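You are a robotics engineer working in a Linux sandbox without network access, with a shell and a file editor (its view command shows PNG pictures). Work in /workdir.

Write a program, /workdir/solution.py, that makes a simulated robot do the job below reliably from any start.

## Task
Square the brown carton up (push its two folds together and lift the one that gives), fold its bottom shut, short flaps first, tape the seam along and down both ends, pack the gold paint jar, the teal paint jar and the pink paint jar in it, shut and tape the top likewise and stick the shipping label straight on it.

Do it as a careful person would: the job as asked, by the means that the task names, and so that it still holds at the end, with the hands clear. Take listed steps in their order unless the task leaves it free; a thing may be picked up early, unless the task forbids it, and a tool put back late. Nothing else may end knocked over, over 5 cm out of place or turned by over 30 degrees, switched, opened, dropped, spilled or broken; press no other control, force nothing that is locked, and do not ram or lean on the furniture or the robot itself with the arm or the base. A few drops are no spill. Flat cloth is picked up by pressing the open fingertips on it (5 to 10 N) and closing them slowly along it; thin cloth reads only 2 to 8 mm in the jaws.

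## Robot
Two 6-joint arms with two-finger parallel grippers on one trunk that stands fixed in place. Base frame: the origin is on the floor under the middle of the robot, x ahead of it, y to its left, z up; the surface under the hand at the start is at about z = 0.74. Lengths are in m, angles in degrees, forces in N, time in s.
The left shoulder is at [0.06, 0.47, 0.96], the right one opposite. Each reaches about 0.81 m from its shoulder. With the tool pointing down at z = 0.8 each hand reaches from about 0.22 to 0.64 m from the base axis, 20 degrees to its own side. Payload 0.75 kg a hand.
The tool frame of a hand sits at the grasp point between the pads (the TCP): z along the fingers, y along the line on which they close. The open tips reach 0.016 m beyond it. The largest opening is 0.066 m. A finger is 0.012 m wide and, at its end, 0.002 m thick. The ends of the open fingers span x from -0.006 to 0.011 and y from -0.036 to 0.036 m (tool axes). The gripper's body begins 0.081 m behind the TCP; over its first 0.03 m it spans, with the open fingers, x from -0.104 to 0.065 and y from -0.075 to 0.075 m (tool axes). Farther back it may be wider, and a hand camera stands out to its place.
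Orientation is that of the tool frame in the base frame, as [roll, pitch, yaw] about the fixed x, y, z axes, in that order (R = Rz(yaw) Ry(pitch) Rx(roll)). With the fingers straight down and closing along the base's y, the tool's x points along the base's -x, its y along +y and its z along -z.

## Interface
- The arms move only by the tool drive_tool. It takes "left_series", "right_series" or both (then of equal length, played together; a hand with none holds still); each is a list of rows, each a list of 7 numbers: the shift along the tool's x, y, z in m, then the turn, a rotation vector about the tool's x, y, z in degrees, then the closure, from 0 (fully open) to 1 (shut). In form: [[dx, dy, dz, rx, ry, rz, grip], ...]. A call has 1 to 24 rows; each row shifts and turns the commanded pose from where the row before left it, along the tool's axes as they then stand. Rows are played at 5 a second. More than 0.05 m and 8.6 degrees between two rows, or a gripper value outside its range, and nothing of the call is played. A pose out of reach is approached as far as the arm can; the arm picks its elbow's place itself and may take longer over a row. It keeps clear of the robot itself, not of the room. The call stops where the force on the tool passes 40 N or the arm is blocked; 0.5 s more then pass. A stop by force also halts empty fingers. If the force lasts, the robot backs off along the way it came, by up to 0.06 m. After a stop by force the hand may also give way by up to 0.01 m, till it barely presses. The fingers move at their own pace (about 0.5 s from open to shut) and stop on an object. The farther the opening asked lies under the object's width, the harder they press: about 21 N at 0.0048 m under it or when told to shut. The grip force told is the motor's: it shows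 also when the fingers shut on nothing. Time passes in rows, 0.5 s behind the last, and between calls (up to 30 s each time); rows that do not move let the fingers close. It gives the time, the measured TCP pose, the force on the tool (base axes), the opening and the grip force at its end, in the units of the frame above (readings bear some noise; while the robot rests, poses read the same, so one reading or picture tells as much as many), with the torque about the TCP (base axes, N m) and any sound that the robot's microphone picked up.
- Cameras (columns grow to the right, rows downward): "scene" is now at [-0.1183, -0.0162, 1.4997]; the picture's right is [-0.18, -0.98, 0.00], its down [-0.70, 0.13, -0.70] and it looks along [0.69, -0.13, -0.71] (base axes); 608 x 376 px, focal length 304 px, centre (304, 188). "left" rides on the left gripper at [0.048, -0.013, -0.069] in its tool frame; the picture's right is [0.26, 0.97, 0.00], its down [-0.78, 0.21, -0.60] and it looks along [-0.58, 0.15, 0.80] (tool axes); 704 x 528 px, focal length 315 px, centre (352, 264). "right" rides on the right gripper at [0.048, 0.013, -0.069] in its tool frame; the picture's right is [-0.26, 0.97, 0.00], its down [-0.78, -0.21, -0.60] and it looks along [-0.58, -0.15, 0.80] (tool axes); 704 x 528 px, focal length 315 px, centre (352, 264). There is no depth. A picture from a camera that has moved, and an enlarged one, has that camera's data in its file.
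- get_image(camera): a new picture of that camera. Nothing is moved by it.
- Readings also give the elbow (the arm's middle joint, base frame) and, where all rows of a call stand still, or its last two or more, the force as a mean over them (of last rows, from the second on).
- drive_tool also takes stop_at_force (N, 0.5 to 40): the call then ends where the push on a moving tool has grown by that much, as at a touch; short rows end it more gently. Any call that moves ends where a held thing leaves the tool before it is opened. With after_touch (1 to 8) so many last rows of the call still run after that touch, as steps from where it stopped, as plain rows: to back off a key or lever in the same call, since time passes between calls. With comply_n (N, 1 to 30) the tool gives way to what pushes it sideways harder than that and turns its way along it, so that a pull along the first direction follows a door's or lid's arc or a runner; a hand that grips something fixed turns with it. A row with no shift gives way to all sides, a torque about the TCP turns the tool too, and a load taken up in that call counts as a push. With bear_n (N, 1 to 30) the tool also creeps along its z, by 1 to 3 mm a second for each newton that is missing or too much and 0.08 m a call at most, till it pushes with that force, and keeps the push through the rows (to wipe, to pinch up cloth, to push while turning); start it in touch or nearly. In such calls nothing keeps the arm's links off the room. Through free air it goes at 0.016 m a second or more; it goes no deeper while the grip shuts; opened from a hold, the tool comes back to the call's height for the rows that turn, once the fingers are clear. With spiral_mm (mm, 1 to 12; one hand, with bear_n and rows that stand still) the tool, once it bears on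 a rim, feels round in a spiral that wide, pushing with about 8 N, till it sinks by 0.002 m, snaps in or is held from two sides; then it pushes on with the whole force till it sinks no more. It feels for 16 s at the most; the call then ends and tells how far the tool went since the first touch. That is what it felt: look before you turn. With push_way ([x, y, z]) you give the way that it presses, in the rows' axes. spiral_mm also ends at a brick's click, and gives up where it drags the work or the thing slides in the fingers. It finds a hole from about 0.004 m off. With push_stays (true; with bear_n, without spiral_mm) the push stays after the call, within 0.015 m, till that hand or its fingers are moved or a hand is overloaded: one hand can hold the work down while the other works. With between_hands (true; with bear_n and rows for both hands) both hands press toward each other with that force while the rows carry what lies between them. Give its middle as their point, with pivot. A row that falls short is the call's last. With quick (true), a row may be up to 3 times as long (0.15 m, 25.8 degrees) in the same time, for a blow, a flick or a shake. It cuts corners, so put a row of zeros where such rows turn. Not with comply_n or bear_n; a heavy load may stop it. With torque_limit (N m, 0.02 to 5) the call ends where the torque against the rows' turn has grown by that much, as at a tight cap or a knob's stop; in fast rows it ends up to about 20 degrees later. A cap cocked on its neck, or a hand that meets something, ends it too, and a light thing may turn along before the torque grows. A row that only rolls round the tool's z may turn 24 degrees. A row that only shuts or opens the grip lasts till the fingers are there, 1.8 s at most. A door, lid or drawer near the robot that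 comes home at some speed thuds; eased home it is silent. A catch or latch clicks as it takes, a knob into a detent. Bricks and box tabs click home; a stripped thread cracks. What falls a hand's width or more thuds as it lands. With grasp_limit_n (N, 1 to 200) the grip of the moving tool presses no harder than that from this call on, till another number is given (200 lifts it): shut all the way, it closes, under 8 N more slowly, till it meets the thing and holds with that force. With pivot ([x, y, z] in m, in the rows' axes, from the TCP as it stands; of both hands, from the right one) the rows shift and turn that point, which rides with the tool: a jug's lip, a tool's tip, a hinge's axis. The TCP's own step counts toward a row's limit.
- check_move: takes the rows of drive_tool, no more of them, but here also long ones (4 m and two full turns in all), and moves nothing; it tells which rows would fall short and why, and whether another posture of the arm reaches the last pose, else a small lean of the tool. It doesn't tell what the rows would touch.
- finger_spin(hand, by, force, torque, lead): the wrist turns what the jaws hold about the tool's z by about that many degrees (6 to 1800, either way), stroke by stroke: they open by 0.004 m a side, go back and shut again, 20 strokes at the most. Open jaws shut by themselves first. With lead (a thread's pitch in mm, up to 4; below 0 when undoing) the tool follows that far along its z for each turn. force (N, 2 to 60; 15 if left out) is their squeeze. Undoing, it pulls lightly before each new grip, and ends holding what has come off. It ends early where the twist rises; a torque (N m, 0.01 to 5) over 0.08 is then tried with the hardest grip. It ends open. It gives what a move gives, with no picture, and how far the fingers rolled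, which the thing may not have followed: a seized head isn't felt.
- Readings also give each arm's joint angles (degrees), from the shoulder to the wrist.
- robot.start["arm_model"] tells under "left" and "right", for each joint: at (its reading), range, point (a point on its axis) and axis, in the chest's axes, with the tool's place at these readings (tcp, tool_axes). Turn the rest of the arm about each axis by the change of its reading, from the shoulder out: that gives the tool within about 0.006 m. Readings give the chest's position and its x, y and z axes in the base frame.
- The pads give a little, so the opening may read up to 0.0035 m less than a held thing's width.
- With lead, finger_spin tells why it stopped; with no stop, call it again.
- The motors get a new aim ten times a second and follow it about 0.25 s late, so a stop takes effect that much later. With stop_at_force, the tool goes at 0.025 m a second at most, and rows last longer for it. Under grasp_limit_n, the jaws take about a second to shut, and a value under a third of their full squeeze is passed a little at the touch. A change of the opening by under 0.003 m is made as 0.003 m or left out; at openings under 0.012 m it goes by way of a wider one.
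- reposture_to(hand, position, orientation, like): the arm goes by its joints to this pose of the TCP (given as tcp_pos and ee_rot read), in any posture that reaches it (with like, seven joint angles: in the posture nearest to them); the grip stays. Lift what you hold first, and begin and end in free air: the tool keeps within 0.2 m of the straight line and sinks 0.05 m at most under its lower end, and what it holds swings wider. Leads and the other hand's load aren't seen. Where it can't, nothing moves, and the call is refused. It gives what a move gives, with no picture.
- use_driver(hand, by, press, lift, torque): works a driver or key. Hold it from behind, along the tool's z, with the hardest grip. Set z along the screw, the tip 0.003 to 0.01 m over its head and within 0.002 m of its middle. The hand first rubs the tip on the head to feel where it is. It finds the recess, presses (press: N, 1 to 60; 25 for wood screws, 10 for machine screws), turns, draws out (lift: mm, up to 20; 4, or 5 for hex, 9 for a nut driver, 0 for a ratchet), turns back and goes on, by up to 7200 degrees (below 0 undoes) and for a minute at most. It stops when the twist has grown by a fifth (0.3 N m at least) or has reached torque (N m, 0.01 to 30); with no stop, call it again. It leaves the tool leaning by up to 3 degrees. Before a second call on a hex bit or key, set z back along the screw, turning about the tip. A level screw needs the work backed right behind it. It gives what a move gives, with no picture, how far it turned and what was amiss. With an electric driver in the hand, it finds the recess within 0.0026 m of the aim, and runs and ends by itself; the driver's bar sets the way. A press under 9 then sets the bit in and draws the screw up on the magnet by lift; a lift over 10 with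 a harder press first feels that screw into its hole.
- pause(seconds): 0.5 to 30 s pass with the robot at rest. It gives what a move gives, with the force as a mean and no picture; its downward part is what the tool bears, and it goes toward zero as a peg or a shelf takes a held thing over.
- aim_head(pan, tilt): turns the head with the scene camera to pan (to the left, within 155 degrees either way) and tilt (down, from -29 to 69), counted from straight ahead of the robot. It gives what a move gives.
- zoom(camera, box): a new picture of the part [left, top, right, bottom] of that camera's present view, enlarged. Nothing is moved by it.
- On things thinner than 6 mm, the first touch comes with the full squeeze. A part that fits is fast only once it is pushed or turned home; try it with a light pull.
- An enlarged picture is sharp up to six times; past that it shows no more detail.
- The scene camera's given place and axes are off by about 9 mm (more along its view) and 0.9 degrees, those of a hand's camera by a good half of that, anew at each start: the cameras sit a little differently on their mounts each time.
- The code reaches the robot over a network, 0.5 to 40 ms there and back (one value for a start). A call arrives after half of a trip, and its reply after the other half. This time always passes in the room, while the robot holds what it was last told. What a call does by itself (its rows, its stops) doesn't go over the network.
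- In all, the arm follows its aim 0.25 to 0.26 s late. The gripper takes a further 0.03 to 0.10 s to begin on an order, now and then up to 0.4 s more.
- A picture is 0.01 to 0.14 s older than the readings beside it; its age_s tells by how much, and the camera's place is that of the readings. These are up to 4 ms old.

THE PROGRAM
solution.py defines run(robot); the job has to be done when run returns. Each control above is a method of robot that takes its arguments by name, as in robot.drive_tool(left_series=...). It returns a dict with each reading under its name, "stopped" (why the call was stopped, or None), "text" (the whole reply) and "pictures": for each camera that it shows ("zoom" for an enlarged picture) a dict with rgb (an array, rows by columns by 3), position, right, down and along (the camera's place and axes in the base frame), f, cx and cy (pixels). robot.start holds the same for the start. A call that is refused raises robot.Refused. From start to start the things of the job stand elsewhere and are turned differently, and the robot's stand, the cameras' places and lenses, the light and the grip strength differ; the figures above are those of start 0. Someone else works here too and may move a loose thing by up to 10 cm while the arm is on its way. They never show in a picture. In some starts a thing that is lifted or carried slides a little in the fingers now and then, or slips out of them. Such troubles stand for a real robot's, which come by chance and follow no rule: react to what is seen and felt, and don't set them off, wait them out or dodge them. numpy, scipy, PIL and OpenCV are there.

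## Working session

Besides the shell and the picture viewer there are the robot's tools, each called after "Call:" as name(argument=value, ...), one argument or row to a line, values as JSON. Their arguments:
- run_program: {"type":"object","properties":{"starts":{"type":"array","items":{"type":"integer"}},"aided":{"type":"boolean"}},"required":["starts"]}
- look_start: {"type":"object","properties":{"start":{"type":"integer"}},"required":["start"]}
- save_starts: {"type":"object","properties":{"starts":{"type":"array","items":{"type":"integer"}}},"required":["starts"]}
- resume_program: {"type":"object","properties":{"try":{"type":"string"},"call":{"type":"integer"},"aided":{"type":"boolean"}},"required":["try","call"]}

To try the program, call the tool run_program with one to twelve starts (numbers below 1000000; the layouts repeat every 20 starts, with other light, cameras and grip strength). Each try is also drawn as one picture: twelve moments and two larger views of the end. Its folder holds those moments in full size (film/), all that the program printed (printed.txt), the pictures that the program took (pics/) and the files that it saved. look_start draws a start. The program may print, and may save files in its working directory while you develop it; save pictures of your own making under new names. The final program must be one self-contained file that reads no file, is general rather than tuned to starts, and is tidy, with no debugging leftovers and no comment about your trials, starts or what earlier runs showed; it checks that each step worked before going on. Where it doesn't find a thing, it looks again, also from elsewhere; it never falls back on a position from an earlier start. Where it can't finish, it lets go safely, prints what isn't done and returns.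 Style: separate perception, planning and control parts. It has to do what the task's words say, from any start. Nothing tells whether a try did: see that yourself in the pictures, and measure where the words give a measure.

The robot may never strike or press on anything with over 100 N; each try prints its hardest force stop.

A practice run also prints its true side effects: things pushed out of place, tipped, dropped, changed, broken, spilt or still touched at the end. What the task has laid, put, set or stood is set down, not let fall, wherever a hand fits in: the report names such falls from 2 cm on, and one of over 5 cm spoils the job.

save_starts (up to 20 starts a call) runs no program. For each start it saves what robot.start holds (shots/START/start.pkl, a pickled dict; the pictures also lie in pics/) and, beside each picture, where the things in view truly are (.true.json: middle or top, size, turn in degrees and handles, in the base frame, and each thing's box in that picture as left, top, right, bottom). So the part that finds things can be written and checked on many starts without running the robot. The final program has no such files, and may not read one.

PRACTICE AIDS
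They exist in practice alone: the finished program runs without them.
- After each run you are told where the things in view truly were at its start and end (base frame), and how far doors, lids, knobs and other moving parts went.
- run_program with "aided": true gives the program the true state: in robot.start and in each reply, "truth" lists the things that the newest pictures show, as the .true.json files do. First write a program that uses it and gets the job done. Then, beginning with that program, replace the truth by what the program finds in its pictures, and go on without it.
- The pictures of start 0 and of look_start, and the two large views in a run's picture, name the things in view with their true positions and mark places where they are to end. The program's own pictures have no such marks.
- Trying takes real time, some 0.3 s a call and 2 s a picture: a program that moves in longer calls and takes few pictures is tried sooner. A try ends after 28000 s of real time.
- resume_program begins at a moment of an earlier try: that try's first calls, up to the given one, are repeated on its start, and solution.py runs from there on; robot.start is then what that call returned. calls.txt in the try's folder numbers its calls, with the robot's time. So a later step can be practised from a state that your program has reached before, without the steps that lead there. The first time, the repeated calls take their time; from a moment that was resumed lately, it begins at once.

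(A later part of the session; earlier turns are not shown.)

Call:
run_program(
  starts=[66,82,83,84,94,99,65,100,112,116,117,118],
  aided=true,
)

```text
start 66: the program ran to its end; ended at 1292 s after 691 calls; force stops 0; side effects: none; picture: runs/111_start66/film.png
truly, at the start (base frame, m): brown carton middle [0.368, -0.191, 0.742], turned -72.0 degrees; gold paint jar middle [0.335, -0.01, 0.772], turned -80.0 degrees; brown carton inside top [0.328, -0.204, 0.818], turned -72.0 degrees; teal paint jar middle [0.349, 0.176, 0.772], turned 82.0 degrees; pink paint jar middle [0.419, 0.08, 0.772], turned -131.0 degrees; shipping label middle [0.548, 0.093, 0.815], turned -92.0 degrees; brown carton left wall middle [0.357, -0.157, 0.748], turned to 2.0 degrees (shut 90.0, open 0.0); brown carton left bottom flap middle [0.279, -0.184, 0.748], turned to 0.0 degrees (shut 90.0, open 0.0); brown carton front bottom flap middle [0.286, -0.218, 0.742], turned to 0.0 degrees (shut 90.0, open 0.0); brown carton left top flap middle [0.435, -0.131, 0.748], turned to 0.0 degrees (shut 90.0, open 0.0); brown carton back wall middle [0.415, -0.333, 0.751], turned to 178.0 degrees (shut 90.0, open 0.0); brown carton front top flap middle [0.45, -0.163, 0.742], turned to 0.0 degrees (shut 90.0, open 0.0); purple t-shirt middle [0.399, 0.303, 0.761], its own corners (two of the hem, then the upper outer ends) [[0.356, 0.295, 0.745], [0.342, 0.322, 0.742], [0.385, 0.258, 0.741], [0.342, 0.377, 0.741]], the middle of its top edge [0.438, 0.292, 0.746], 27% lying open; brown carton back bottom flap middle [0.334, -0.36, 0.751], turned to 0.0 degrees (shut 90.0, open 0.0); brown carton back top flap middle [0.497, -0.306, 0.751], turned to 0.0 degrees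 (shut 90.0, open 0.0); label feeder middle [0.574, 0.092, 0.777], turned -92.0 degrees
truly, at the end (base frame, m): brown carton middle [0.43, -0.043, 0.79], turned -37.0 degrees; gold paint jar middle [0.414, -0.063, 0.776], turned 6.0 degrees; teal paint jar middle [0.354, -0.145, 0.775], turned 161.0 degrees; pink paint jar middle [0.389, -0.113, 0.775], turned -56.0 degrees; shipping label middle [0.403, -0.078, 0.84], turned -127.0 degrees
truly, parts that move: brown carton left wall turns from 90 (shut) to 0 (open) degrees: 2 at the start, 2 to 135 on the way, 88.4 at the end; brown carton left bottom flap turns from 90 (shut) to 0 (open) degrees: 0 at the start, -11 to 172 on the way, 89.7 at the end; brown carton front bottom flap turns from 90 (shut) to 0 (open) degrees: 0 at the start, -1.5 to 90.4 on the way, 89.9 at the end; brown carton left top flap turns from 90 (shut) to 0 (open) degrees: 0 at the start, -7.3 to 172 on the way, 92.5 at the end; brown carton back wall turns from 90 (shut) to 0 (open) degrees: 178 at the start, 45 to 178 on the way, 91.6 at the end; brown carton front top flap turns from 90 (shut) to 0 (open) degrees: 0 at the start, -1.1 to 90.4 on the way, 90.4 at the end; brown carton back bottom flap turns from 90 (shut) to 0 (open) degrees: 0 at the start, -1.5 to 90.3 on the way, 89.9 at the end; brown carton back top flap turns from 90 (shut) to 0 (open) degrees: 0 at the start, -0.6 to 90.4 on the way, 89.8 at the end
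Trying to square the carton: the carton is not square.
Trying to stand the carton on its bottom: the carton is not in the hand.

start 82: the program ran to its end; ended at 1209 s after 641 calls; force stops 0; side effects: none; picture: runs/111_start82/film.png
truly, at the start (base frame, m): brown carton middle [0.378, -0.175, 0.742], turned -90.0 degrees; gold paint jar middle [0.423, 0.154, 0.772], turned 150.0 degrees; brown carton inside top [0.336, -0.175, 0.818], turned -90.0 degrees; teal paint jar middle [0.307, 0.054, 0.772], turned 155.0 degrees; pink paint jar middle [0.405, -0.013, 0.772], turned -124.0 degrees; shipping label middle [0.52, 0.08, 0.815], turned -90.0 degrees; brown carton left wall middle [0.378, -0.14, 0.748], turned to 2.0 degrees (shut 90.0, open 0.0); brown carton back wall middle [0.378, -0.325, 0.751], turned to 178.0 degrees (shut 90.0, open 0.0); brown carton front top flap middle [0.464, -0.175, 0.742], turned to 0.0 degrees (shut 90.0, open 0.0); brown carton left top flap middle [0.46, -0.14, 0.748], turned to 0.0 degrees (shut 90.0, open 0.0); brown carton back top flap middle [0.464, -0.325, 0.751], turned to 0.0 degrees (shut 90.0, open 0.0); brown carton front bottom flap middle [0.292, -0.175, 0.742], turned to 0.0 degrees (shut 90.0, open 0.0); brown carton left bottom flap middle [0.296, -0.14, 0.748], turned to 0.0 degrees (shut 90.0, open 0.0); brown carton back bottom flap middle [0.292, -0.325, 0.751], turned to 0.0 degrees (shut 90.0, open 0.0); carton leaflet middle [0.647, -0.25, 0.873], turned -90.0 degrees; purple t-shirt middle [0.349, 0.303, 0.761], its own corners (two of the hem, then the upper outer ends) [[0.306, 0.295, 0.745], [0.292, 0.322, 0.742], [0.335, 0.258, 0.741], [0.292, 0.376, 0.741]],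 the middle of its top edge [0.388, 0.292, 0.746], 27% lying open
truly, at the end (base frame, m): brown carton middle [0.413, -0.057, 0.79], turned -39.0 degrees; gold paint jar middle [0.399, -0.079, 0.776], turned -172.0 degrees; teal paint jar middle [0.332, -0.154, 0.775], turned 171.0 degrees; pink paint jar middle [0.369, -0.124, 0.775], turned -60.0 degrees; shipping label middle [0.388, -0.094, 0.84], turned -129.0 degrees
truly, parts that move: brown carton left wall turns from 90 (shut) to 0 (open) degrees: 2 at the start, 2 to 131.8 on the way, 88.6 at the end; brown carton back wall turns from 90 (shut) to 0 (open) degrees: 178 at the start, 48.2 to 178 on the way, 91.4 at the end; brown carton front top flap turns from 90 (shut) to 0 (open) degrees: 0 at the start, -0.9 to 90.4 on the way, 90.4 at the end; brown carton left top flap turns from 90 (shut) to 0 (open) degrees: 0 at the start, -7.4 to 172 on the way, 91.4 at the end; brown carton back top flap turns from 90 (shut) to 0 (open) degrees: 0 at the start, -1.9 to 90.4 on the way, 89.7 at the end; brown carton front bottom flap turns from 90 (shut) to 0 (open) degrees: 0 at the start, 0 to 90.4 on the way, 90 at the end; brown carton left bottom flap turns from 90 (shut) to 0 (open) degrees: 0 at the start, -8.8 to 172 on the way, 89.7 at the end; brown carton back bottom flap turns from 90 (shut) to 0 (open) degrees: 0 at the start, 0 to 90.4 on the way, 90 at the end
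Trying to move the pink jar aside: the jar was moved.

start 83: the program ran to its end; ended at 1320 s after 704 calls; force stops 1, the hardest at 40 N; side effects: none; picture: runs/111_start83/film.png
truly, at the start (base frame, m): brown carton middle [0.384, -0.034, 0.742], turned -114.0 degrees; gold paint jar middle [0.442, 0.161, 0.772], turned 173.0 degrees; brown carton inside top [0.345, -0.017, 0.818], turned -114.0 degrees; teal paint jar middle [0.394, 0.262, 0.772], turned -50.0 degrees; pink paint jar middle [0.309, 0.227, 0.772], turned 51.0 degrees; shipping label middle [0.557, 0.248, 0.815], turned -104.0 degrees; brown carton left wall middle [0.398, -0.002, 0.748], turned to 2.0 degrees (shut 90.0, open 0.0); brown carton left bottom flap middle [0.323, 0.032, 0.748], turned to 0.0 degrees (shut 90.0, open 0.0); brown carton front bottom flap middle [0.305, 0.001, 0.742], turned to 0.0 degrees (shut 90.0, open 0.0); brown carton back wall middle [0.323, -0.171, 0.751], turned to 178.0 degrees (shut 90.0, open 0.0); brown carton left top flap middle [0.473, -0.035, 0.748], turned to 0.0 degrees (shut 90.0, open 0.0); brown carton front top flap middle [0.463, -0.069, 0.742], turned to 0.0 degrees (shut 90.0, open 0.0); brown carton back bottom flap middle [0.244, -0.135, 0.751], turned to 0.0 degrees (shut 90.0, open 0.0); brown carton back top flap middle [0.402, -0.206, 0.751], turned to 0.0 degrees (shut 90.0, open 0.0); carton leaflet middle [0.636, -0.09, 0.873], turned -91.0 degrees; purple t-shirt middle [0.349, 0.453, 0.761], its own corners (two of the hem, then the upper outer ends) [[0.306, 0.445, 0.745], [0.292, 0.472, 0.742], [0.335, 0.408, 0.741], [0.292, 0.526, 0.741]], the middle of its top edge [0.388, 0.442, 0.746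], 27% lying open
truly, at the end (base frame, m): brown carton middle [0.397, -0.055, 0.79], turned -39.0 degrees; gold paint jar middle [0.38, -0.075, 0.776], turned -142.0 degrees; teal paint jar middle [0.316, -0.153, 0.775], turned 9.0 degrees; pink paint jar middle [0.354, -0.123, 0.775], turned 114.0 degrees; shipping label middle [0.363, -0.09, 0.84], turned -128.0 degrees
truly, parts that move: brown carton left wall turns from 90 (shut) to 0 (open) degrees: 2 at the start, 2 to 132.6 on the way, 89.3 at the end; brown carton left bottom flap turns from 90 (shut) to 0 (open) degrees: 0 at the start, -7.8 to 172 on the way, 97.7 at the end; brown carton front bottom flap turns from 90 (shut) to 0 (open) degrees: 0 at the start, 0 to 91 on the way, 89.9 at the end; brown carton back wall turns from 90 (shut) to 0 (open) degrees: 178 at the start, 47.3 to 178 on the way, 90.7 at the end; brown carton left top flap turns from 90 (shut) to 0 (open) degrees: 0 at the start, -8.6 to 172 on the way, 91.7 at the end; brown carton front top flap turns from 90 (shut) to 0 (open) degrees: 0 at the start, -1.6 to 90.4 on the way, 90.4 at the end; brown carton back bottom flap turns from 90 (shut) to 0 (open) degrees: 0 at the start, 0 to 91 on the way, 89.9 at the end; brown carton back top flap turns from 90 (shut) to 0 (open) degrees: 0 at the start, -0.1 to 90.4 on the way, 89.8 at the end
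Trying to move the pink jar aside: the jar was moved.
Trying to tip the carton on its side: a hand met something.
Trying to stand the carton on its bottom: the carton was moved.

start 84: the program ran to its end; ended at 1202 s after 631 calls; force stops 0; side effects: none; picture: runs/111_start84/film.png
truly, at the start (base frame, m): brown carton middle [0.328, -0.14, 0.742], turned -77.0 degrees; gold paint jar middle [0.354, 0.198, 0.772], turned 76.0 degrees; brown carton inside top [0.287, -0.149, 0.818], turned -77.0 degrees; teal paint jar middle [0.25, 0.099, 0.772], turned -153.0 degrees; pink paint jar middle [0.356, 0.043, 0.772], turned -96.0 degrees; shipping label middle [0.473, 0.154, 0.815], turned -84.0 degrees; brown carton left wall middle [0.32, -0.106, 0.748], turned to 2.0 degrees (shut 90.0, open 0.0); brown carton left top flap middle [0.401, -0.088, 0.748], turned to 0.0 degrees (shut 90.0, open 0.0); label feeder middle [0.498, 0.157, 0.777], turned -84.0 degrees; brown carton left bottom flap middle [0.24, -0.124, 0.748], turned to 0.0 degrees (shut 90.0, open 0.0); brown carton front top flap middle [0.412, -0.121, 0.742], turned to 0.0 degrees (shut 90.0, open 0.0); brown carton front bottom flap middle [0.244, -0.159, 0.742], turned to 0.0 degrees (shut 90.0, open 0.0); brown carton back wall middle [0.361, -0.286, 0.751], turned to 178.0 degrees (shut 90.0, open 0.0); purple t-shirt middle [0.349, 0.353, 0.761], its own corners (two of the hem, then the upper outer ends) [[0.306, 0.345, 0.745], [0.292, 0.372, 0.742], [0.335, 0.308, 0.741], [0.292, 0.427, 0.741]], the middle of its top edge [0.388, 0.342, 0.746], 27% lying open; brown carton back top flap middle [0.445, -0.267, 0.751], turned to 0.0 degrees (shut 90.0, open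 0.0); brown carton back bottom flap middle [0.277, -0.305, 0.751], turned to 0.0 degrees (shut 90.0, open 0.0)
truly, at the end (base frame, m): brown carton middle [0.393, -0.066, 0.79], turned -40.0 degrees; gold paint jar middle [0.375, -0.085, 0.775], turned 154.0 degrees; teal paint jar middle [0.308, -0.161, 0.776], turned 177.0 degrees; pink paint jar middle [0.349, -0.128, 0.775], turned -18.0 degrees; shipping label middle [0.36, -0.097, 0.84], turned -129.0 degrees
truly, parts that move: brown carton left wall turns from 90 (shut) to 0 (open) degrees: 2 at the start, 2 to 135 on the way, 90.9 at the end; brown carton left top flap turns from 90 (shut) to 0 (open) degrees: 0 at the start, -7.4 to 172 on the way, 94.6 at the end; brown carton left bottom flap turns from 90 (shut) to 0 (open) degrees: 0 at the start, -6.6 to 172 on the way, 89.7 at the end; brown carton front top flap turns from 90 (shut) to 0 (open) degrees: 0 at the start, -1.5 to 90.6 on the way, 90.6 at the end; brown carton front bottom flap turns from 90 (shut) to 0 (open) degrees: 0 at the start, -0.8 to 90.5 on the way, 89.9 at the end; brown carton back wall turns from 90 (shut) to 0 (open) degrees: 178 at the start, 45 to 178 on the way, 89.1 at the end; brown carton back top flap turns from 90 (shut) to 0 (open) degrees: 0 at the start, -0.2 to 90.6 on the way, 89.8 at the end; brown carton back bottom flap turns from 90 (shut) to 0 (open) degrees: 0 at the start, -0.9 to 90.5 on the way, 89.9 at the end

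start 94: the program ran to its end; ended at 1196 s after 644 calls; force stops 0; side effects: none; picture: runs/111_start94/film.png
truly, at the start (base frame, m): brown carton middle [0.378, -0.125, 0.742], turned -90.0 degrees; gold paint jar middle [0.285, 0.065, 0.772], turned -83.0 degrees; brown carton inside top [0.336, -0.125, 0.818], turned -90.0 degrees; teal paint jar middle [0.323, 0.197, 0.772], turned 6.0 degrees; pink paint jar middle [0.405, 0.152, 0.772], turned 20.0 degrees; shipping label middle [0.52, 0.13, 0.815], turned -90.0 degrees; brown carton left wall middle [0.378, -0.09, 0.748], turned to 2.0 degrees (shut 90.0, open 0.0); brown carton front top flap middle [0.464, -0.125, 0.742], turned to 0.0 degrees (shut 90.0, open 0.0); brown carton back wall middle [0.378, -0.275, 0.751], turned to 178.0 degrees (shut 90.0, open 0.0); brown carton left top flap middle [0.46, -0.09, 0.748], turned to 0.0 degrees (shut 90.0, open 0.0); brown carton front bottom flap middle [0.292, -0.125, 0.742], turned to 0.0 degrees (shut 90.0, open 0.0); brown carton left bottom flap middle [0.296, -0.09, 0.748], turned to 0.0 degrees (shut 90.0, open 0.0); brown carton back top flap middle [0.464, -0.275, 0.751], turned to 0.0 degrees (shut 90.0, open 0.0); brown carton back bottom flap middle [0.292, -0.275, 0.751], turned to 0.0 degrees (shut 90.0, open 0.0); label feeder middle [0.546, 0.13, 0.777], turned -90.0 degrees; carton leaflet middle [0.647, -0.2, 0.873], turned -90.0 degrees
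truly, at the end (base frame, m): brown carton middle [0.405, -0.048, 0.79], turned -36.0 degrees; gold paint jar middle [0.385, -0.068, 0.776], turned -42.0 degrees; teal paint jar middle [0.321, -0.146, 0.775], turned 43.0 degrees; pink paint jar middle [0.362, -0.12, 0.775], turned 60.0 degrees; shipping label middle [0.371, -0.082, 0.841], turned -126.0 degrees
truly, parts that move: brown carton left wall turns from 90 (shut) to 0 (open) degrees: 2 at the start, 2 to 134 on the way, 89.6 at the end; brown carton front top flap turns from 90 (shut) to 0 (open) degrees: 0 at the start, -1.7 to 90.6 on the way, 90.5 at the end; brown carton back wall turns from 90 (shut) to 0 (open) degrees: 178 at the start, 46 to 178 on the way, 90.4 at the end; brown carton left top flap turns from 90 (shut) to 0 (open) degrees: 0 at the start, -9.6 to 172 on the way, 95.3 at the end; brown carton front bottom flap turns from 90 (shut) to 0 (open) degrees: 0 at the start, 0 to 90 on the way, 89.9 at the end; brown carton left bottom flap turns from 90 (shut) to 0 (open) degrees: 0 at the start, -10.9 to 172 on the way, 89.7 at the end; brown carton back top flap turns from 90 (shut) to 0 (open) degrees: 0 at the start, -0.3 to 89.8 on the way, 89.3 at the end; brown carton back bottom flap turns from 90 (shut) to 0 (open) degrees: 0 at the start, 0 to 90.5 on the way, 89.9 at the end

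start 99: the program ran to its end; ended at 1428 s after 760 calls; force stops 1, the hardest at 40 N; side effects: none; picture: runs/111_start99/film.png
truly, at the start (base frame, m): brown carton middle [0.411, -0.256, 0.742], turned -92.0 degrees; gold paint jar middle [0.484, 0.01, 0.772], turned 166.0 degrees; brown carton inside top [0.369, -0.254, 0.818], turned -92.0 degrees; teal paint jar middle [0.323, 0.04, 0.772], turned -159.0 degrees; pink paint jar middle [0.318, -0.069, 0.772], turned -52.0 degrees; shipping label middle [0.612, 0.053, 0.815], turned -103.0 degrees; brown carton left wall middle [0.413, -0.221, 0.748], turned to 2.0 degrees (shut 90.0, open 0.0); brown carton left top flap middle [0.495, -0.224, 0.748], turned to 0.0 degrees (shut 90.0, open 0.0); brown carton front top flap middle [0.498, -0.259, 0.742], turned to 0.0 degrees (shut 90.0, open 0.0); brown carton back wall middle [0.406, -0.406, 0.751], turned to 178.0 degrees (shut 90.0, open 0.0); carton leaflet middle [0.668, -0.263, 0.873], turned -90.0 degrees; brown carton back top flap middle [0.492, -0.409, 0.751], turned to 0.0 degrees (shut 90.0, open 0.0); brown carton left bottom flap middle [0.33, -0.218, 0.748], turned to 0.0 degrees (shut 90.0, open 0.0); brown carton front bottom flap middle [0.325, -0.253, 0.742], turned to 0.0 degrees (shut 90.0, open 0.0); purple t-shirt middle [0.399, 0.253, 0.761], its own corners (two of the hem, then the upper outer ends) [[0.356, 0.245, 0.745], [0.342, 0.272, 0.742], [0.385, 0.208, 0.741], [0.342, 0.326, 0.741]], the middle of its top edge [0.438, 0.242, 0.746], 27% lying open; brown carton back bottom flap middle [0.319, -0.402, 0.751], turned to 0.0 degrees (shut 90.0, open 0.0)
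truly, at the end (base frame, m): brown carton middle [0.43, -0.037, 0.79], turned -34.0 degrees; gold paint jar middle [0.411, -0.061, 0.776], turned -8.0 degrees; teal paint jar middle [0.349, -0.137, 0.775], turned -64.0 degrees; pink paint jar middle [0.385, -0.106, 0.775], turned -28.0 degrees; shipping label middle [0.396, -0.07, 0.84], turned -124.0 degrees
truly, parts that move: brown carton left wall turns from 90 (shut) to 0 (open) degrees: 2 at the start, 2 to 132.1 on the way, 91.4 at the end; brown carton left top flap turns from 90 (shut) to 0 (open) degrees: 0 at the start, -7.1 to 172 on the way, 94.6 at the end; brown carton front top flap turns from 90 (shut) to 0 (open) degrees: 0 at the start, -1 to 90.5 on the way, 90.4 at the end; brown carton back wall turns from 90 (shut) to 0 (open) degrees: 178 at the start, 47.9 to 178 on the way, 88.6 at the end; brown carton back top flap turns from 90 (shut) to 0 (open) degrees: 0 at the start, -0.6 to 90.5 on the way, 89.8 at the end; brown carton left bottom flap turns from 90 (shut) to 0 (open) degrees: 0 at the start, -8 to 172 on the way, 90.7 at the end; brown carton front bottom flap turns from 90 (shut) to 0 (open) degrees: 0 at the start, -0.6 to 90.5 on the way, 89.9 at the end; brown carton back bottom flap turns from 90 (shut) to 0 (open) degrees: 0 at the start, 0 to 90.5 on the way, 89.9 at the end
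Trying to tip the carton on its side: a hand met something.
Trying to shut and tape the top: the tape tore off.

start 65: the program ran to its end; ended at 1319 s after 697 calls; force stops 0; side effects: none; picture: runs/111_start65/film.png
truly, at the start (base frame, m): brown carton middle [0.434, -0.163, 0.742], turned -94.0 degrees; gold paint jar middle [0.418, 0.122, 0.772], turned 7.0 degrees; brown carton inside top [0.392, -0.16, 0.818], turned -94.0 degrees; teal paint jar middle [0.329, 0.074, 0.772], turned -33.0 degrees; pink paint jar middle [0.45, 0.039, 0.772], turned 170.0 degrees; shipping label middle [0.618, 0.072, 0.815], turned -72.0 degrees; purple t-shirt middle [0.399, 0.303, 0.761], its own corners (two of the hem, then the upper outer ends) [[0.356, 0.295, 0.745], [0.342, 0.322, 0.742], [0.385, 0.258, 0.741], [0.342, 0.376, 0.741]], the middle of its top edge [0.438, 0.292, 0.746], 27% lying open; brown carton left bottom flap middle [0.354, -0.123, 0.748], turned to 0.0 degrees (shut 90.0, open 0.0); brown carton front bottom flap middle [0.348, -0.157, 0.742], turned to 0.0 degrees (shut 90.0, open 0.0); brown carton left wall middle [0.436, -0.128, 0.748], turned to 2.0 degrees (shut 90.0, open 0.0); brown carton back bottom flap middle [0.339, -0.307, 0.751], turned to 0.0 degrees (shut 90.0, open 0.0); brown carton back wall middle [0.425, -0.312, 0.751], turned to 178.0 degrees (shut 90.0, open 0.0); brown carton left top flap middle [0.519, -0.133, 0.748], turned to 0.0 degrees (shut 90.0, open 0.0); brown carton front top flap middle [0.52, -0.168, 0.742], turned to 0.0 degrees (shut 90.0, open 0.0); label feeder middle [0.643, 0.08, 0.777], turned -72.0 degrees; brown carton back top flap middle [0.511, -0.318, 0.751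], turned to 0.0 degrees (shut 90.0, open 0.0)
truly, at the end (base frame, m): brown carton middle [0.426, -0.051, 0.79], turned -38.0 degrees; gold paint jar middle [0.408, -0.069, 0.775], turned 31.0 degrees; teal paint jar middle [0.342, -0.147, 0.776], turned 20.0 degrees; pink paint jar middle [0.378, -0.112, 0.775], turned -116.0 degrees; shipping label middle [0.395, -0.089, 0.84], turned -128.0 degrees
truly, parts that move: brown carton left bottom flap turns from 90 (shut) to 0 (open) degrees: 0 at the start, -11.7 to 172 on the way, 97.9 at the end; brown carton front bottom flap turns from 90 (shut) to 0 (open) degrees: 0 at the start, 0 to 91.1 on the way, 90 at the end; brown carton left wall turns from 90 (shut) to 0 (open) degrees: 2 at the start, 2 to 134.1 on the way, 89.8 at the end; brown carton back bottom flap turns from 90 (shut) to 0 (open) degrees: 0 at the start, 0 to 91.2 on the way, 90 at the end; brown carton back wall turns from 90 (shut) to 0 (open) degrees: 178 at the start, 45.9 to 178 on the way, 90.2 at the end; brown carton left top flap turns from 90 (shut) to 0 (open) degrees: 0 at the start, -7.6 to 172 on the way, 101.9 at the end; brown carton front top flap turns from 90 (shut) to 0 (open) degrees: 0 at the start, -1 to 90.6 on the way, 90.6 at the end; brown carton back top flap turns from 90 (shut) to 0 (open) degrees: 0 at the start, -1.1 to 91 on the way, 90.2 at the end
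Trying to shut and tape the bottom: the tape did not stick to the top.

start 100: the program ran to its end; ended at 1751 s after 912 calls; force stops 0; side effects: none; picture: runs/111_start100/film.png
truly, at the start (base frame, m): brown carton middle [0.302, -0.197, 0.742], turned -87.0 degrees; gold paint jar middle [0.435, 0.032, 0.772], turned -5.0 degrees; brown carton inside top [0.26, -0.199, 0.818], turned -87.0 degrees; teal paint jar middle [0.349, 0.06, 0.772], turned 4.0 degrees; pink paint jar middle [0.36, -0.034, 0.772], turned -32.0 degrees; shipping label middle [0.536, 0.032, 0.815], turned -88.0 degrees; carton leaflet middle [0.637, -0.276, 0.873], turned -94.0 degrees; brown carton back top flap middle [0.396, -0.342, 0.751], turned to 0.0 degrees (shut 90.0, open 0.0); purple t-shirt middle [0.349, 0.253, 0.761], its own corners (two of the hem, then the upper outer ends) [[0.306, 0.245, 0.745], [0.292, 0.272, 0.742], [0.335, 0.208, 0.741], [0.292, 0.326, 0.741]], the middle of its top edge [0.388, 0.242, 0.746], 27% lying open; label feeder middle [0.562, 0.032, 0.777], turned -88.0 degrees; brown carton front top flap middle [0.388, -0.192, 0.742], turned to 0.0 degrees (shut 90.0, open 0.0); brown carton back wall middle [0.309, -0.346, 0.751], turned to 178.0 degrees (shut 90.0, open 0.0); brown carton left top flap middle [0.382, -0.157, 0.748], turned to 0.0 degrees (shut 90.0, open 0.0); brown carton left wall middle [0.3, -0.162, 0.748], turned to 2.0 degrees (shut 90.0, open 0.0); brown carton back bottom flap middle [0.223, -0.351, 0.751], turned to 0.0 degrees (shut 90.0, open 0.0); brown carton left bottom flap middle [0.217, -0.166, 0.748], turned to 0.0 degrees (shut 90.0, open 0.0)
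truly, at the end (base frame, m): brown carton middle [0.412, -0.069, 0.79], turned -43.0 degrees; gold paint jar middle [0.395, -0.09, 0.776], turned 39.0 degrees; teal paint jar middle [0.324, -0.162, 0.775], turned 84.0 degrees; pink paint jar middle [0.362, -0.131, 0.775], turned 41.0 degrees; shipping label middle [0.387, -0.096, 0.84], turned -134.0 degrees
truly, parts that move: brown carton back top flap turns from 90 (shut) to 0 (open) degrees: 0 at the start, -2.3 to 91.6 on the way, 90 at the end; brown carton front top flap turns from 90 (shut) to 0 (open) degrees: 0 at the start, -0.1 to 91.9 on the way, 90.7 at the end; brown carton back wall turns from 90 (shut) to 0 (open) degrees: 178 at the start, 46.4 to 178 on the way, 90.7 at the end; brown carton left top flap turns from 90 (shut) to 0 (open) degrees: 0 at the start, -8.7 to 172 on the way, 97.9 at the end; brown carton left wall turns from 90 (shut) to 0 (open) degrees: 2 at the start, 2 to 133.6 on the way, 89.3 at the end; brown carton back bottom flap turns from 90 (shut) to 0 (open) degrees: 0 at the start, 0 to 90.6 on the way, 90 at the end; brown carton left bottom flap turns from 90 (shut) to 0 (open) degrees: 0 at the start, -7 to 172 on the way, 89.7 at the end; brown carton front bottom flap turns from 90 (shut) to 0 (open) degrees: 0 at the start, 0 to 90.6 on the way, 90 at the end
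Trying to shut and tape the bottom: the tape did not stick to the far wall.
Trying to shut and tape the bottom: the tape did not stick to the near wall.
Trying to shut and tape the top: the tape did not stick to the top.
Trying to shut and tape the top: the tape did not stick to the top.

start 112: the program ran to its end; ended at 1515 s after 785 calls; force stops 0; side effects: none; picture: runs/111_start112/film.png
truly, at the start (base frame, m): gold paint jar middle [0.311, 0.158, 0.772], turned 25.0 degrees; brown carton inside top [0.265, -0.036, 0.818], turned -69.0 degrees; teal paint jar middle [0.426, 0.141, 0.772], turned -95.0 degrees; pink paint jar middle [0.306, 0.26, 0.772], turned 46.0 degrees; shipping label middle [0.577, 0.158, 0.815], turned -72.0 degrees; brown carton back wall middle [0.357, -0.161, 0.751], turned to 178.0 degrees (shut 90.0, open 0.0); brown carton left wall middle [0.292, 0.012, 0.748], turned to 2.0 degrees (shut 90.0, open 0.0); brown carton front top flap middle [0.385, 0.009, 0.742], turned to 0.0 degrees (shut 90.0, open 0.0); brown carton back top flap middle [0.438, -0.131, 0.751], turned to 0.0 degrees (shut 90.0, open 0.0); brown carton left top flap middle [0.369, 0.041, 0.748], turned to 0.0 degrees (shut 90.0, open 0.0); brown carton front bottom flap middle [0.223, -0.052, 0.742], turned to 0.0 degrees (shut 90.0, open 0.0); brown carton back bottom flap middle [0.276, -0.192, 0.751], turned to 0.0 degrees (shut 90.0, open 0.0); brown carton left bottom flap middle [0.214, -0.017, 0.748], turned to 0.0 degrees (shut 90.0, open 0.0); purple t-shirt middle [0.349, 0.403, 0.761], its own corners (two of the hem, then the upper outer ends) [[0.306, 0.395, 0.745], [0.292, 0.422, 0.742], [0.335, 0.358, 0.741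], [0.292, 0.476, 0.741]], the middle of its top edge [0.388, 0.392, 0.746], 27% lying open; carton leaflet middle [0.647, -0.15, 0.873], turned -90.0 degrees; label feeder middle [0.601, 0.167, 0.777], turned -72.0 degrees
truly, at the end (base frame, m): brown carton middle [0.417, -0.061, 0.79], turned -40.0 degrees; gold paint jar middle [0.399, -0.081, 0.776], turned 76.0 degrees; teal paint jar middle [0.333, -0.158, 0.775], turned -49.0 degrees; pink paint jar middle [0.37, -0.127, 0.775], turned 114.0 degrees; shipping label middle [0.383, -0.095, 0.84], turned -129.0 degrees
truly, parts that move: brown carton back wall turns from 90 (shut) to 0 (open) degrees: 178 at the start, 48.3 to 178 on the way, 90.1 at the end; brown carton left wall turns from 90 (shut) to 0 (open) degrees: 2 at the start, 2 to 131.7 on the way, 89.9 at the end; brown carton front top flap turns from 90 (shut) to 0 (open) degrees: 0 at the start, -0.9 to 91.3 on the way, 90.5 at the end; brown carton back top flap turns from 90 (shut) to 0 (open) degrees: 0 at the start, -0.4 to 90.6 on the way, 89.6 at the end; brown carton left top flap turns from 90 (shut) to 0 (open) degrees: 0 at the start, -8.7 to 172 on the way, 92.4 at the end; brown carton front bottom flap turns from 90 (shut) to 0 (open) degrees: 0 at the start, 0 to 90.3 on the way, 89.9 at the end; brown carton back bottom flap turns from 90 (shut) to 0 (open) degrees: 0 at the start, 0 to 90.5 on the way, 89.9 at the end; brown carton left bottom flap turns from 90 (shut) to 0 (open) degrees: 0 at the start, -9 to 172 on the way, 89.7 at the end
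Trying to shut and tape the top: the tape did not stick to the top.
Trying to shut and tape the top: the tape did not stick to the top.

start 116: the program ran to its end; ended at 1273 s after 675 calls; force stops 0; side effects: none; picture: runs/111_start116/film.png
truly, at the start (base frame, m): brown carton middle [0.423, -0.154, 0.742], turned -86.0 degrees; gold paint jar middle [0.369, 0.005, 0.772], turned 89.0 degrees; brown carton inside top [0.381, -0.157, 0.818], turned -86.0 degrees; teal paint jar middle [0.344, 0.15, 0.772], turned 21.0 degrees; pink paint jar middle [0.433, 0.094, 0.772], turned 138.0 degrees; shipping label middle [0.628, 0.066, 0.815], turned -110.0 degrees; purple t-shirt middle [0.399, 0.303, 0.761], its own corners (two of the hem, then the upper outer ends) [[0.356, 0.295, 0.745], [0.342, 0.322, 0.742], [0.385, 0.258, 0.741], [0.342, 0.377, 0.741]], the middle of its top edge [0.438, 0.292, 0.746], 27% lying open; brown carton left bottom flap middle [0.339, -0.124, 0.748], turned to 0.0 degrees (shut 90.0, open 0.0); brown carton front bottom flap middle [0.337, -0.16, 0.742], turned to 0.0 degrees (shut 90.0, open 0.0); brown carton left wall middle [0.421, -0.119, 0.748], turned to 2.0 degrees (shut 90.0, open 0.0); brown carton back bottom flap middle [0.347, -0.309, 0.751], turned to 0.0 degrees (shut 90.0, open 0.0); brown carton back wall middle [0.433, -0.303, 0.751], turned to 178.0 degrees (shut 90.0, open 0.0); brown carton left top flap middle [0.503, -0.113, 0.748], turned to 0.0 degrees (shut 90.0, open 0.0); brown carton front top flap middle [0.509, -0.148, 0.742], turned to 0.0 degrees (shut 90.0, open 0.0); label feeder middle [0.653, 0.057, 0.777], turned -110.0 degrees; brown carton back top flap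 middle [0.519, -0.298, 0.751], turned to 0.0 degrees (shut 90.0, open 0.0)
truly, at the end (base frame, m): brown carton middle [0.42, -0.059, 0.79], turned -35.0 degrees; gold paint jar middle [0.397, -0.079, 0.775], turned 132.0 degrees; teal paint jar middle [0.339, -0.156, 0.776], turned 87.0 degrees; pink paint jar middle [0.375, -0.121, 0.775], turned -147.0 degrees; shipping label middle [0.386, -0.092, 0.84], turned -124.0 degrees
truly, parts that move: brown carton left bottom flap turns from 90 (shut) to 0 (open) degrees: 0 at the start, -6.9 to 172 on the way, 89.7 at the end; brown carton front bottom flap turns from 90 (shut) to 0 (open) degrees: 0 at the start, 0 to 90.4 on the way, 89.9 at the end; brown carton left wall turns from 90 (shut) to 0 (open) degrees: 2 at the start, 2 to 131.6 on the way, 92.4 at the end; brown carton back bottom flap turns from 90 (shut) to 0 (open) degrees: 0 at the start, 0 to 90.4 on the way, 89.9 at the end; brown carton back wall turns from 90 (shut) to 0 (open) degrees: 178 at the start, 48.4 to 178 on the way, 87.6 at the end; brown carton left top flap turns from 90 (shut) to 0 (open) degrees: 0 at the start, -7 to 172 on the way, 101.6 at the end; brown carton front top flap turns from 90 (shut) to 0 (open) degrees: 0 at the start, -3 to 90.6 on the way, 90.6 at the end; brown carton back top flap turns from 90 (shut) to 0 (open) degrees: 0 at the start, -0.9 to 90.6 on the way, 89.9 at the end
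Trying to shut and tape the top: the tape did not stick to the far wall.

start 117: the program ran to its end; ended at 1269 s after 669 calls; force stops 0; side effects: none; picture: runs/111_start117/film.png
truly, at the start (base frame, m): brown carton middle [0.423, -0.124, 0.742], turned -101.0 degrees; gold paint jar middle [0.38, 0.093, 0.772], turned -106.0 degrees; brown carton inside top [0.382, -0.116, 0.818], turned -101.0 degrees; teal paint jar middle [0.482, 0.119, 0.772], turned -28.0 degrees; pink paint jar middle [0.42, 0.202, 0.772], turned 53.0 degrees; shipping label middle [0.6, 0.162, 0.815], turned -101.0 degrees; brown carton left bottom flap middle [0.349, -0.074, 0.748], turned to 0.0 degrees (shut 90.0, open 0.0); brown carton front bottom flap middle [0.338, -0.108, 0.742], turned to 0.0 degrees (shut 90.0, open 0.0); purple t-shirt middle [0.399, 0.403, 0.761], its own corners (two of the hem, then the upper outer ends) [[0.356, 0.395, 0.745], [0.342, 0.422, 0.742], [0.385, 0.358, 0.741], [0.342, 0.476, 0.741]], the middle of its top edge [0.438, 0.392, 0.746], 27% lying open; brown carton left wall middle [0.43, -0.089, 0.748], turned to 2.0 degrees (shut 90.0, open 0.0); brown carton back bottom flap middle [0.31, -0.255, 0.751], turned to 0.0 degrees (shut 90.0, open 0.0); brown carton left top flap middle [0.511, -0.105, 0.748], turned to 0.0 degrees (shut 90.0, open 0.0); brown carton back wall middle [0.395, -0.271, 0.751], turned to 178.0 degrees (shut 90.0, open 0.0); brown carton front top flap middle [0.508, -0.14, 0.742], turned to 0.0 degrees (shut 90.0, open 0.0); label feeder middle [0.625, 0.157, 0.777], turned -101.0 degrees; brown carton back top flap middle [0.48, -0.287, 0.751], turned to 0.0 degrees (shut 90.0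, open 0.0)
truly, at the end (base frame, m): brown carton middle [0.436, -0.045, 0.79], turned -39.0 degrees; gold paint jar middle [0.421, -0.07, 0.776], turned 43.0 degrees; teal paint jar middle [0.356, -0.142, 0.775], turned -23.0 degrees; pink paint jar middle [0.394, -0.113, 0.775], turned 115.0 degrees; shipping label middle [0.404, -0.083, 0.84], turned -128.0 degrees
truly, parts that move: brown carton left bottom flap turns from 90 (shut) to 0 (open) degrees: 0 at the start, -9.8 to 172 on the way, 89.7 at the end; brown carton front bottom flap turns from 90 (shut) to 0 (open) degrees: 0 at the start, -1.5 to 90.4 on the way, 89.9 at the end; brown carton left wall turns from 90 (shut) to 0 (open) degrees: 2 at the start, 2 to 135 on the way, 88.8 at the end; brown carton back bottom flap turns from 90 (shut) to 0 (open) degrees: 0 at the start, -1.5 to 90.4 on the way, 89.9 at the end; brown carton left top flap turns from 90 (shut) to 0 (open) degrees: 0 at the start, -7.8 to 167.3 on the way, 90 at the end; brown carton back wall turns from 90 (shut) to 0 (open) degrees: 178 at the start, 45 to 178 on the way, 91.2 at the end; brown carton front top flap turns from 90 (shut) to 0 (open) degrees: 0 at the start, 0 to 90.3 on the way, 90.3 at the end; brown carton back top flap turns from 90 (shut) to 0 (open) degrees: 0 at the start, -0.5 to 90.3 on the way, 89.7 at the end
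Trying to move the teal jar aside: the jar is not in the hand.
Trying to square the carton: the carton is not square.
Trying to square the carton: the carton is not square.

start 118: the program ran to its end; ended at 1162 s after 602 calls; force stops 0; side effects: none; picture: runs/111_start118/film.png
truly, at the start (base frame, m): gold paint jar middle [0.547, 0.131, 0.772], turned -164.0 degrees; brown carton inside top [0.394, -0.104, 0.818], turned -100.0 degrees; teal paint jar middle [0.367, 0.12, 0.772], turned -176.0 degrees; pink paint jar middle [0.457, 0.157, 0.772], turned 91.0 degrees; shipping label middle [0.659, 0.201, 0.815], turned -77.0 degrees; brown carton front bottom flap middle [0.351, -0.097, 0.742], turned to 0.0 degrees (shut 90.0, open 0.0); brown carton left bottom flap middle [0.361, -0.063, 0.748], turned to 0.0 degrees (shut 90.0, open 0.0); brown carton back bottom flap middle [0.325, -0.244, 0.751], turned to 0.0 degrees (shut 90.0, open 0.0); brown carton left wall middle [0.442, -0.077, 0.748], turned to 2.0 degrees (shut 90.0, open 0.0); brown carton back wall middle [0.41, -0.259, 0.751], turned to 178.0 degrees (shut 90.0, open 0.0); brown carton left top flap middle [0.523, -0.091, 0.748], turned to 0.0 degrees (shut 90.0, open 0.0); brown carton front top flap middle [0.521, -0.126, 0.742], turned to 0.0 degrees (shut 90.0, open 0.0); brown carton back top flap middle [0.495, -0.274, 0.751], turned to 0.0 degrees (shut 90.0, open 0.0); carton leaflet middle [0.735, -0.148, 0.873], turned -90.0 degrees
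truly, at the end (base frame, m): brown carton middle [0.443, -0.03, 0.79], turned -42.0 degrees; gold paint jar middle [0.428, -0.053, 0.776], turned -123.0 degrees; teal paint jar middle [0.361, -0.128, 0.776], turned -104.0 degrees; pink paint jar middle [0.399, -0.096, 0.775], turned 152.0 degrees; shipping label middle [0.408, -0.066, 0.841], turned -131.0 degrees
truly, parts that move: brown carton front bottom flap turns from 90 (shut) to 0 (open) degrees: 0 at the start, -1.2 to 90.2 on the way, 89.9 at the end; brown carton left bottom flap turns from 90 (shut) to 0 (open) degrees: 0 at the start, -7 to 167.5 on the way, 89.7 at the end; brown carton back bottom flap turns from 90 (shut) to 0 (open) degrees: 0 at the start, -1.3 to 90.4 on the way, 89.9 at the end; brown carton left wall turns from 90 (shut) to 0 (open) degrees: 2 at the start, 2 to 129.7 on the way, 87.5 at the end; brown carton back wall turns from 90 (shut) to 0 (open) degrees: 178 at the start, 50.3 to 178 on the way, 92.5 at the end; brown carton left top flap turns from 90 (shut) to 0 (open) degrees: 0 at the start, -9.1 to 172 on the way, 101.9 at the end; brown carton front top flap turns from 90 (shut) to 0 (open) degrees: 0 at the start, -1 to 90.6 on the way, 90.6 at the end; brown carton back top flap turns from 90 (shut) to 0 (open) degrees: 0 at the start, -0.6 to 90.1 on the way, 89.4 at the end
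```

```bash
cd /workdir; cat tools/l.sh; for s in 65 112; do echo "##### $s"; awk '/^=== (8|16) /{p=1} /^=== (9|17) /{p=0} p' runs/111_start$s/log.txt | grep -E "roller|SAYS|heard|===" | sed -E 's/ \|r p\[[^]]*\]//; s/ w[0-9.]+//; s/\|\| C\[[^]]*\] hrt\[[^]]*\] sk-?[0-9]+//' | cut -c1-130 | awk '/SAYS/{n++} {print} n==1&&/SAYS/{exit}' | tail -32; done
```

```text
#!/bin/bash
# l.sh run [step regexp] [grep] : condensed log; run = NNN or NNN_startS
cd /workdir; R=runs/$1; [ -d $R ] || R=$(ls -d runs/$1* | head -1)
awk -v s="^=== (${2:-[0-9]+}) " '/^===/{on=($0~s)||/END|GAVE|CRASH/} on' $R/log.txt | grep -vE "zoom|get_image|plan_shove" | grep -E "${3:-.}" | sed -E 's/ +$//; s/ +/ /g; s/ w(66.[01]|65.[58]|0.0)//g' | cut -c1-${W:-230}
##### 65
=== 8 shut and tape the bottom (after call 191, t=349.3, real 465)
#219 tape_far_wall:1996 e[2 -3 -9] F[-17 -4 -12]  roller[263 49 30] lean1 side-3
#220 roll:1981 e[1 -2 -9] F[-3 0 -3]  roller[168 -27 54] lean-19 side-9
>> saw grip [-191 33 -3] pitch39 roller [170 -31 47] ERR [-1 -1 -7] grip33.3
#223 roll:1981 e[1 -2 -10] F[15 3 -4]  roller[152 2 -10] lean-26 side-3
>> saw grip [-186 32 1] pitch38 roller [159 0 -15] ERR [1 -2 -5] grip32.7
#226 roll:1981 e[1 -2 -10] F[17 2 -3]  roller[145 4 -19] lean-26 side-2
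#227 roll:1981 e[6 -8 -9] F[19 -1 -2]  roller[128 1 -23] lean-23 side-2
#228 roll:1981 e[6 -10 -8] F[20 -2 -1]  bbf=91 fbf=91 lbf=102 rbf=102 roller[126 3 -24] lean-22 side-0
#228 !!  heard: rip
#229 roll:1981 e[6 -10 -6] r[-2 -2 0] F[7 -4 2]  roller[126 4 -47] lean-20 side0
#229 !!  heard: rip
#230 roll:1981 e[6 -9 -11] r[-2 -2 1] F[4 -2 -12]  roller[128 5 -37] lean-20 side-0
#230 !!  heard: rip
#231 roll:1981 e[6 -9 -10] F[4 -3 -11]  roller[127 5 -2] lean-20 side0
#231 !!  heard: rip
#232 roll:1981 e[1 0 -8] F[-16 -2 -8]  roller[132 7 12] lean-25 side-1
#233 roll:1981 e[2 1 -9] F[12 6 2]  roller[97 6 35] lean8 side0
>> saw grip [-192 34 -2] pitch43 roller [100 15 31] ERR [-2 10 -5] grip33.1
#236 roll:1981 e[1 -1 -8] F[-9 -7 -11]  roller[98 -9 26] lean9 side-5
#237 roll:1981 e[3 2 1] F[7 4 11]  roller[94 -8 14] lean8 side-5
#237 !!  heard: rip
#238 roll:1981 e[3 1 5] F[8 5 15]  bbf=91 fbf=91 lbf=102 rbf=104 roller[96 -6 13] lean8 side-5
#239 roll:1981 e[1 -3 6] F[9 7 6]  roller[45 -14 13] lean7 side-5
#239 !!  heard: rip
#240 tape_top:2027 |l p[403 -26 962] e[0 0 0] F[-11 9 -1]  bbf=91 fbf=91 lbf=103 rbf=103 roller[44 -14 13] lean7 side-5
#241 roll:1981 e[1 -3 6] F[7 6 8]  roller[14 -14 14] lean8 side-5
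#242 roll:1981 e[1 -3 10] F[5 5 10]  bbf=91 fbf=91 lbf=103 rbf=103 roller[14 -15 14] lean8 side-5
#243 roll:1981 e[1 -1 15] F[5 4 16]  bbf=91 fbf=91 lbf=103 rbf=102 roller[13 -13 14] lean8 side-5
>> SAYS Trying to shut and tape the bottom: the tape did not stick to the top.
##### 112
#492 roll:1981 e[4 -9 -6] F[6 -3 1]  roller[126 -3 -40] lean-19 side-2
#492 !!  heard: rip
#493 roll:1981 e[4 -9 -8] F[5 -2 -10]  roller[127 -4 -28] lean-18 side-3
#494 roll:1981 e[1 -4 -8] F[0 -1 -11]  roller[118 -4 8] lean-20 side-3
#495 roll:1981 e[-1 -2 -7] F[-16 -3 -8]  roller[135 -1 19] lean-22 side-3
#496 roll:1981 e[0 -3 -7] F[2 0 1]  roller[149 -1 -23] lean-22 side-2
#497 roll:1981 e[5 -9 -4] F[5 -4 1]  roller[128 -2 -44] lean-17 side-2
#497 !!  heard: rip, rip
#498 roll:1981 e[3 -9 -9] F[3 -2 -12]  roller[128 -4 -34] lean-16 side-2
#498 !!  heard: rip
#499 roll:1981 e[3 -8 -7] F[2 -1 -8]  roller[124 -3 4] lean-17 side-2
#500 roll:1981 e[0 -2 -8] F[-17 -2 -8]  roller[136 -2 16] lean-22 side-3
#501 roll:1981 e[0 -2 -7] F[2 -1 1]  roller[148 0 -24] lean-22 side-2
#502 roll:1981 e[5 -12 -5] F[7 -4 1]  roller[127 -3 -48] lean-16 side-2
#502 !!  heard: rip
#503 roll:1981 e[5 -11 -9] r[-2 -2 1] F[5 -3 -12]  roller[126 -4 -35] lean-16 side-2
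#503 !!  heard: rip
#504 roll:1981 e[5 -11 -7] F[3 -3 -9]  roller[126 -4 0] lean-16 side-2
#504 !!  heard: rip
#505 roll:1981 e[-1 -3 -8] F[-16 -2 -8]  roller[133 0 16] lean-23 side-2
#505 !!  heard: rip
#506 roll:1981 e[1 -2 -6] F[13 7 0]  roller[105 3 42] lean9 side-1
>> saw grip [-199 35 -7] pitch51 roller [99 1 39] ERR [-8 1 -2] grip22.8
#509 roll:1981 e[0 -2 -5] F[8 6 -1]  roller[95 2 28] lean10 side-1
#510 roll:1981 e[1 0 2] F[5 4 10]  bbf=90 btf=90 fbf=90 ftf=90 lbf=90 ltf=93 rbf=90 rtf=93 roller[96 6 13] lean10 side-0
#511 roll:1981 e[3 -1 6] F[8 3 13]  roller[94 5 13] lean10 side-1
#512 roll:1981 e[4 -1 11] F[7 3 15]  bbf=90 btf=90 fbf=90 ftf=91 lbf=90 ltf=94 rbf=90 rtf=94 roller[93 6 13] lean10 side-1
#513 roll:1981 e[5 -1 16] F[8 3 18]  bbf=90 btf=90 fbf=90 ftf=91 lbf=90 ltf=95 rbf=90 rtf=95 roller[94 7 13] lean10 side-1
#514 roll:1981 e[5 -1 20] r[2 -3 0] F[8 4 20]  bbf=90 btf=90 fbf=90 ftf=91 lbf=90 ltf=97 rbf=90 rtf=96 roller[94 6 13] lean11 side
#515 roll:1981 e[6 0 25] r[2 -3 0] F[9 4 23]  bbf=90 btf=90 fbf=90 ftf=91 lbf=90 ltf=99 rbf=90 rtf=98 roller[93 5 13] lean11 side-
#516 roll:1981 e[7 0 30] r[2 -4 0] F[9 5 27]  bbf=90 btf=90 fbf=90 ftf=91 lbf=90 ltf=102 rbf=90 rtf=101 roller[95 6 13] lean12 sid
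>> SAYS Trying to shut and tape the top: the tape did not stick to the top.
```

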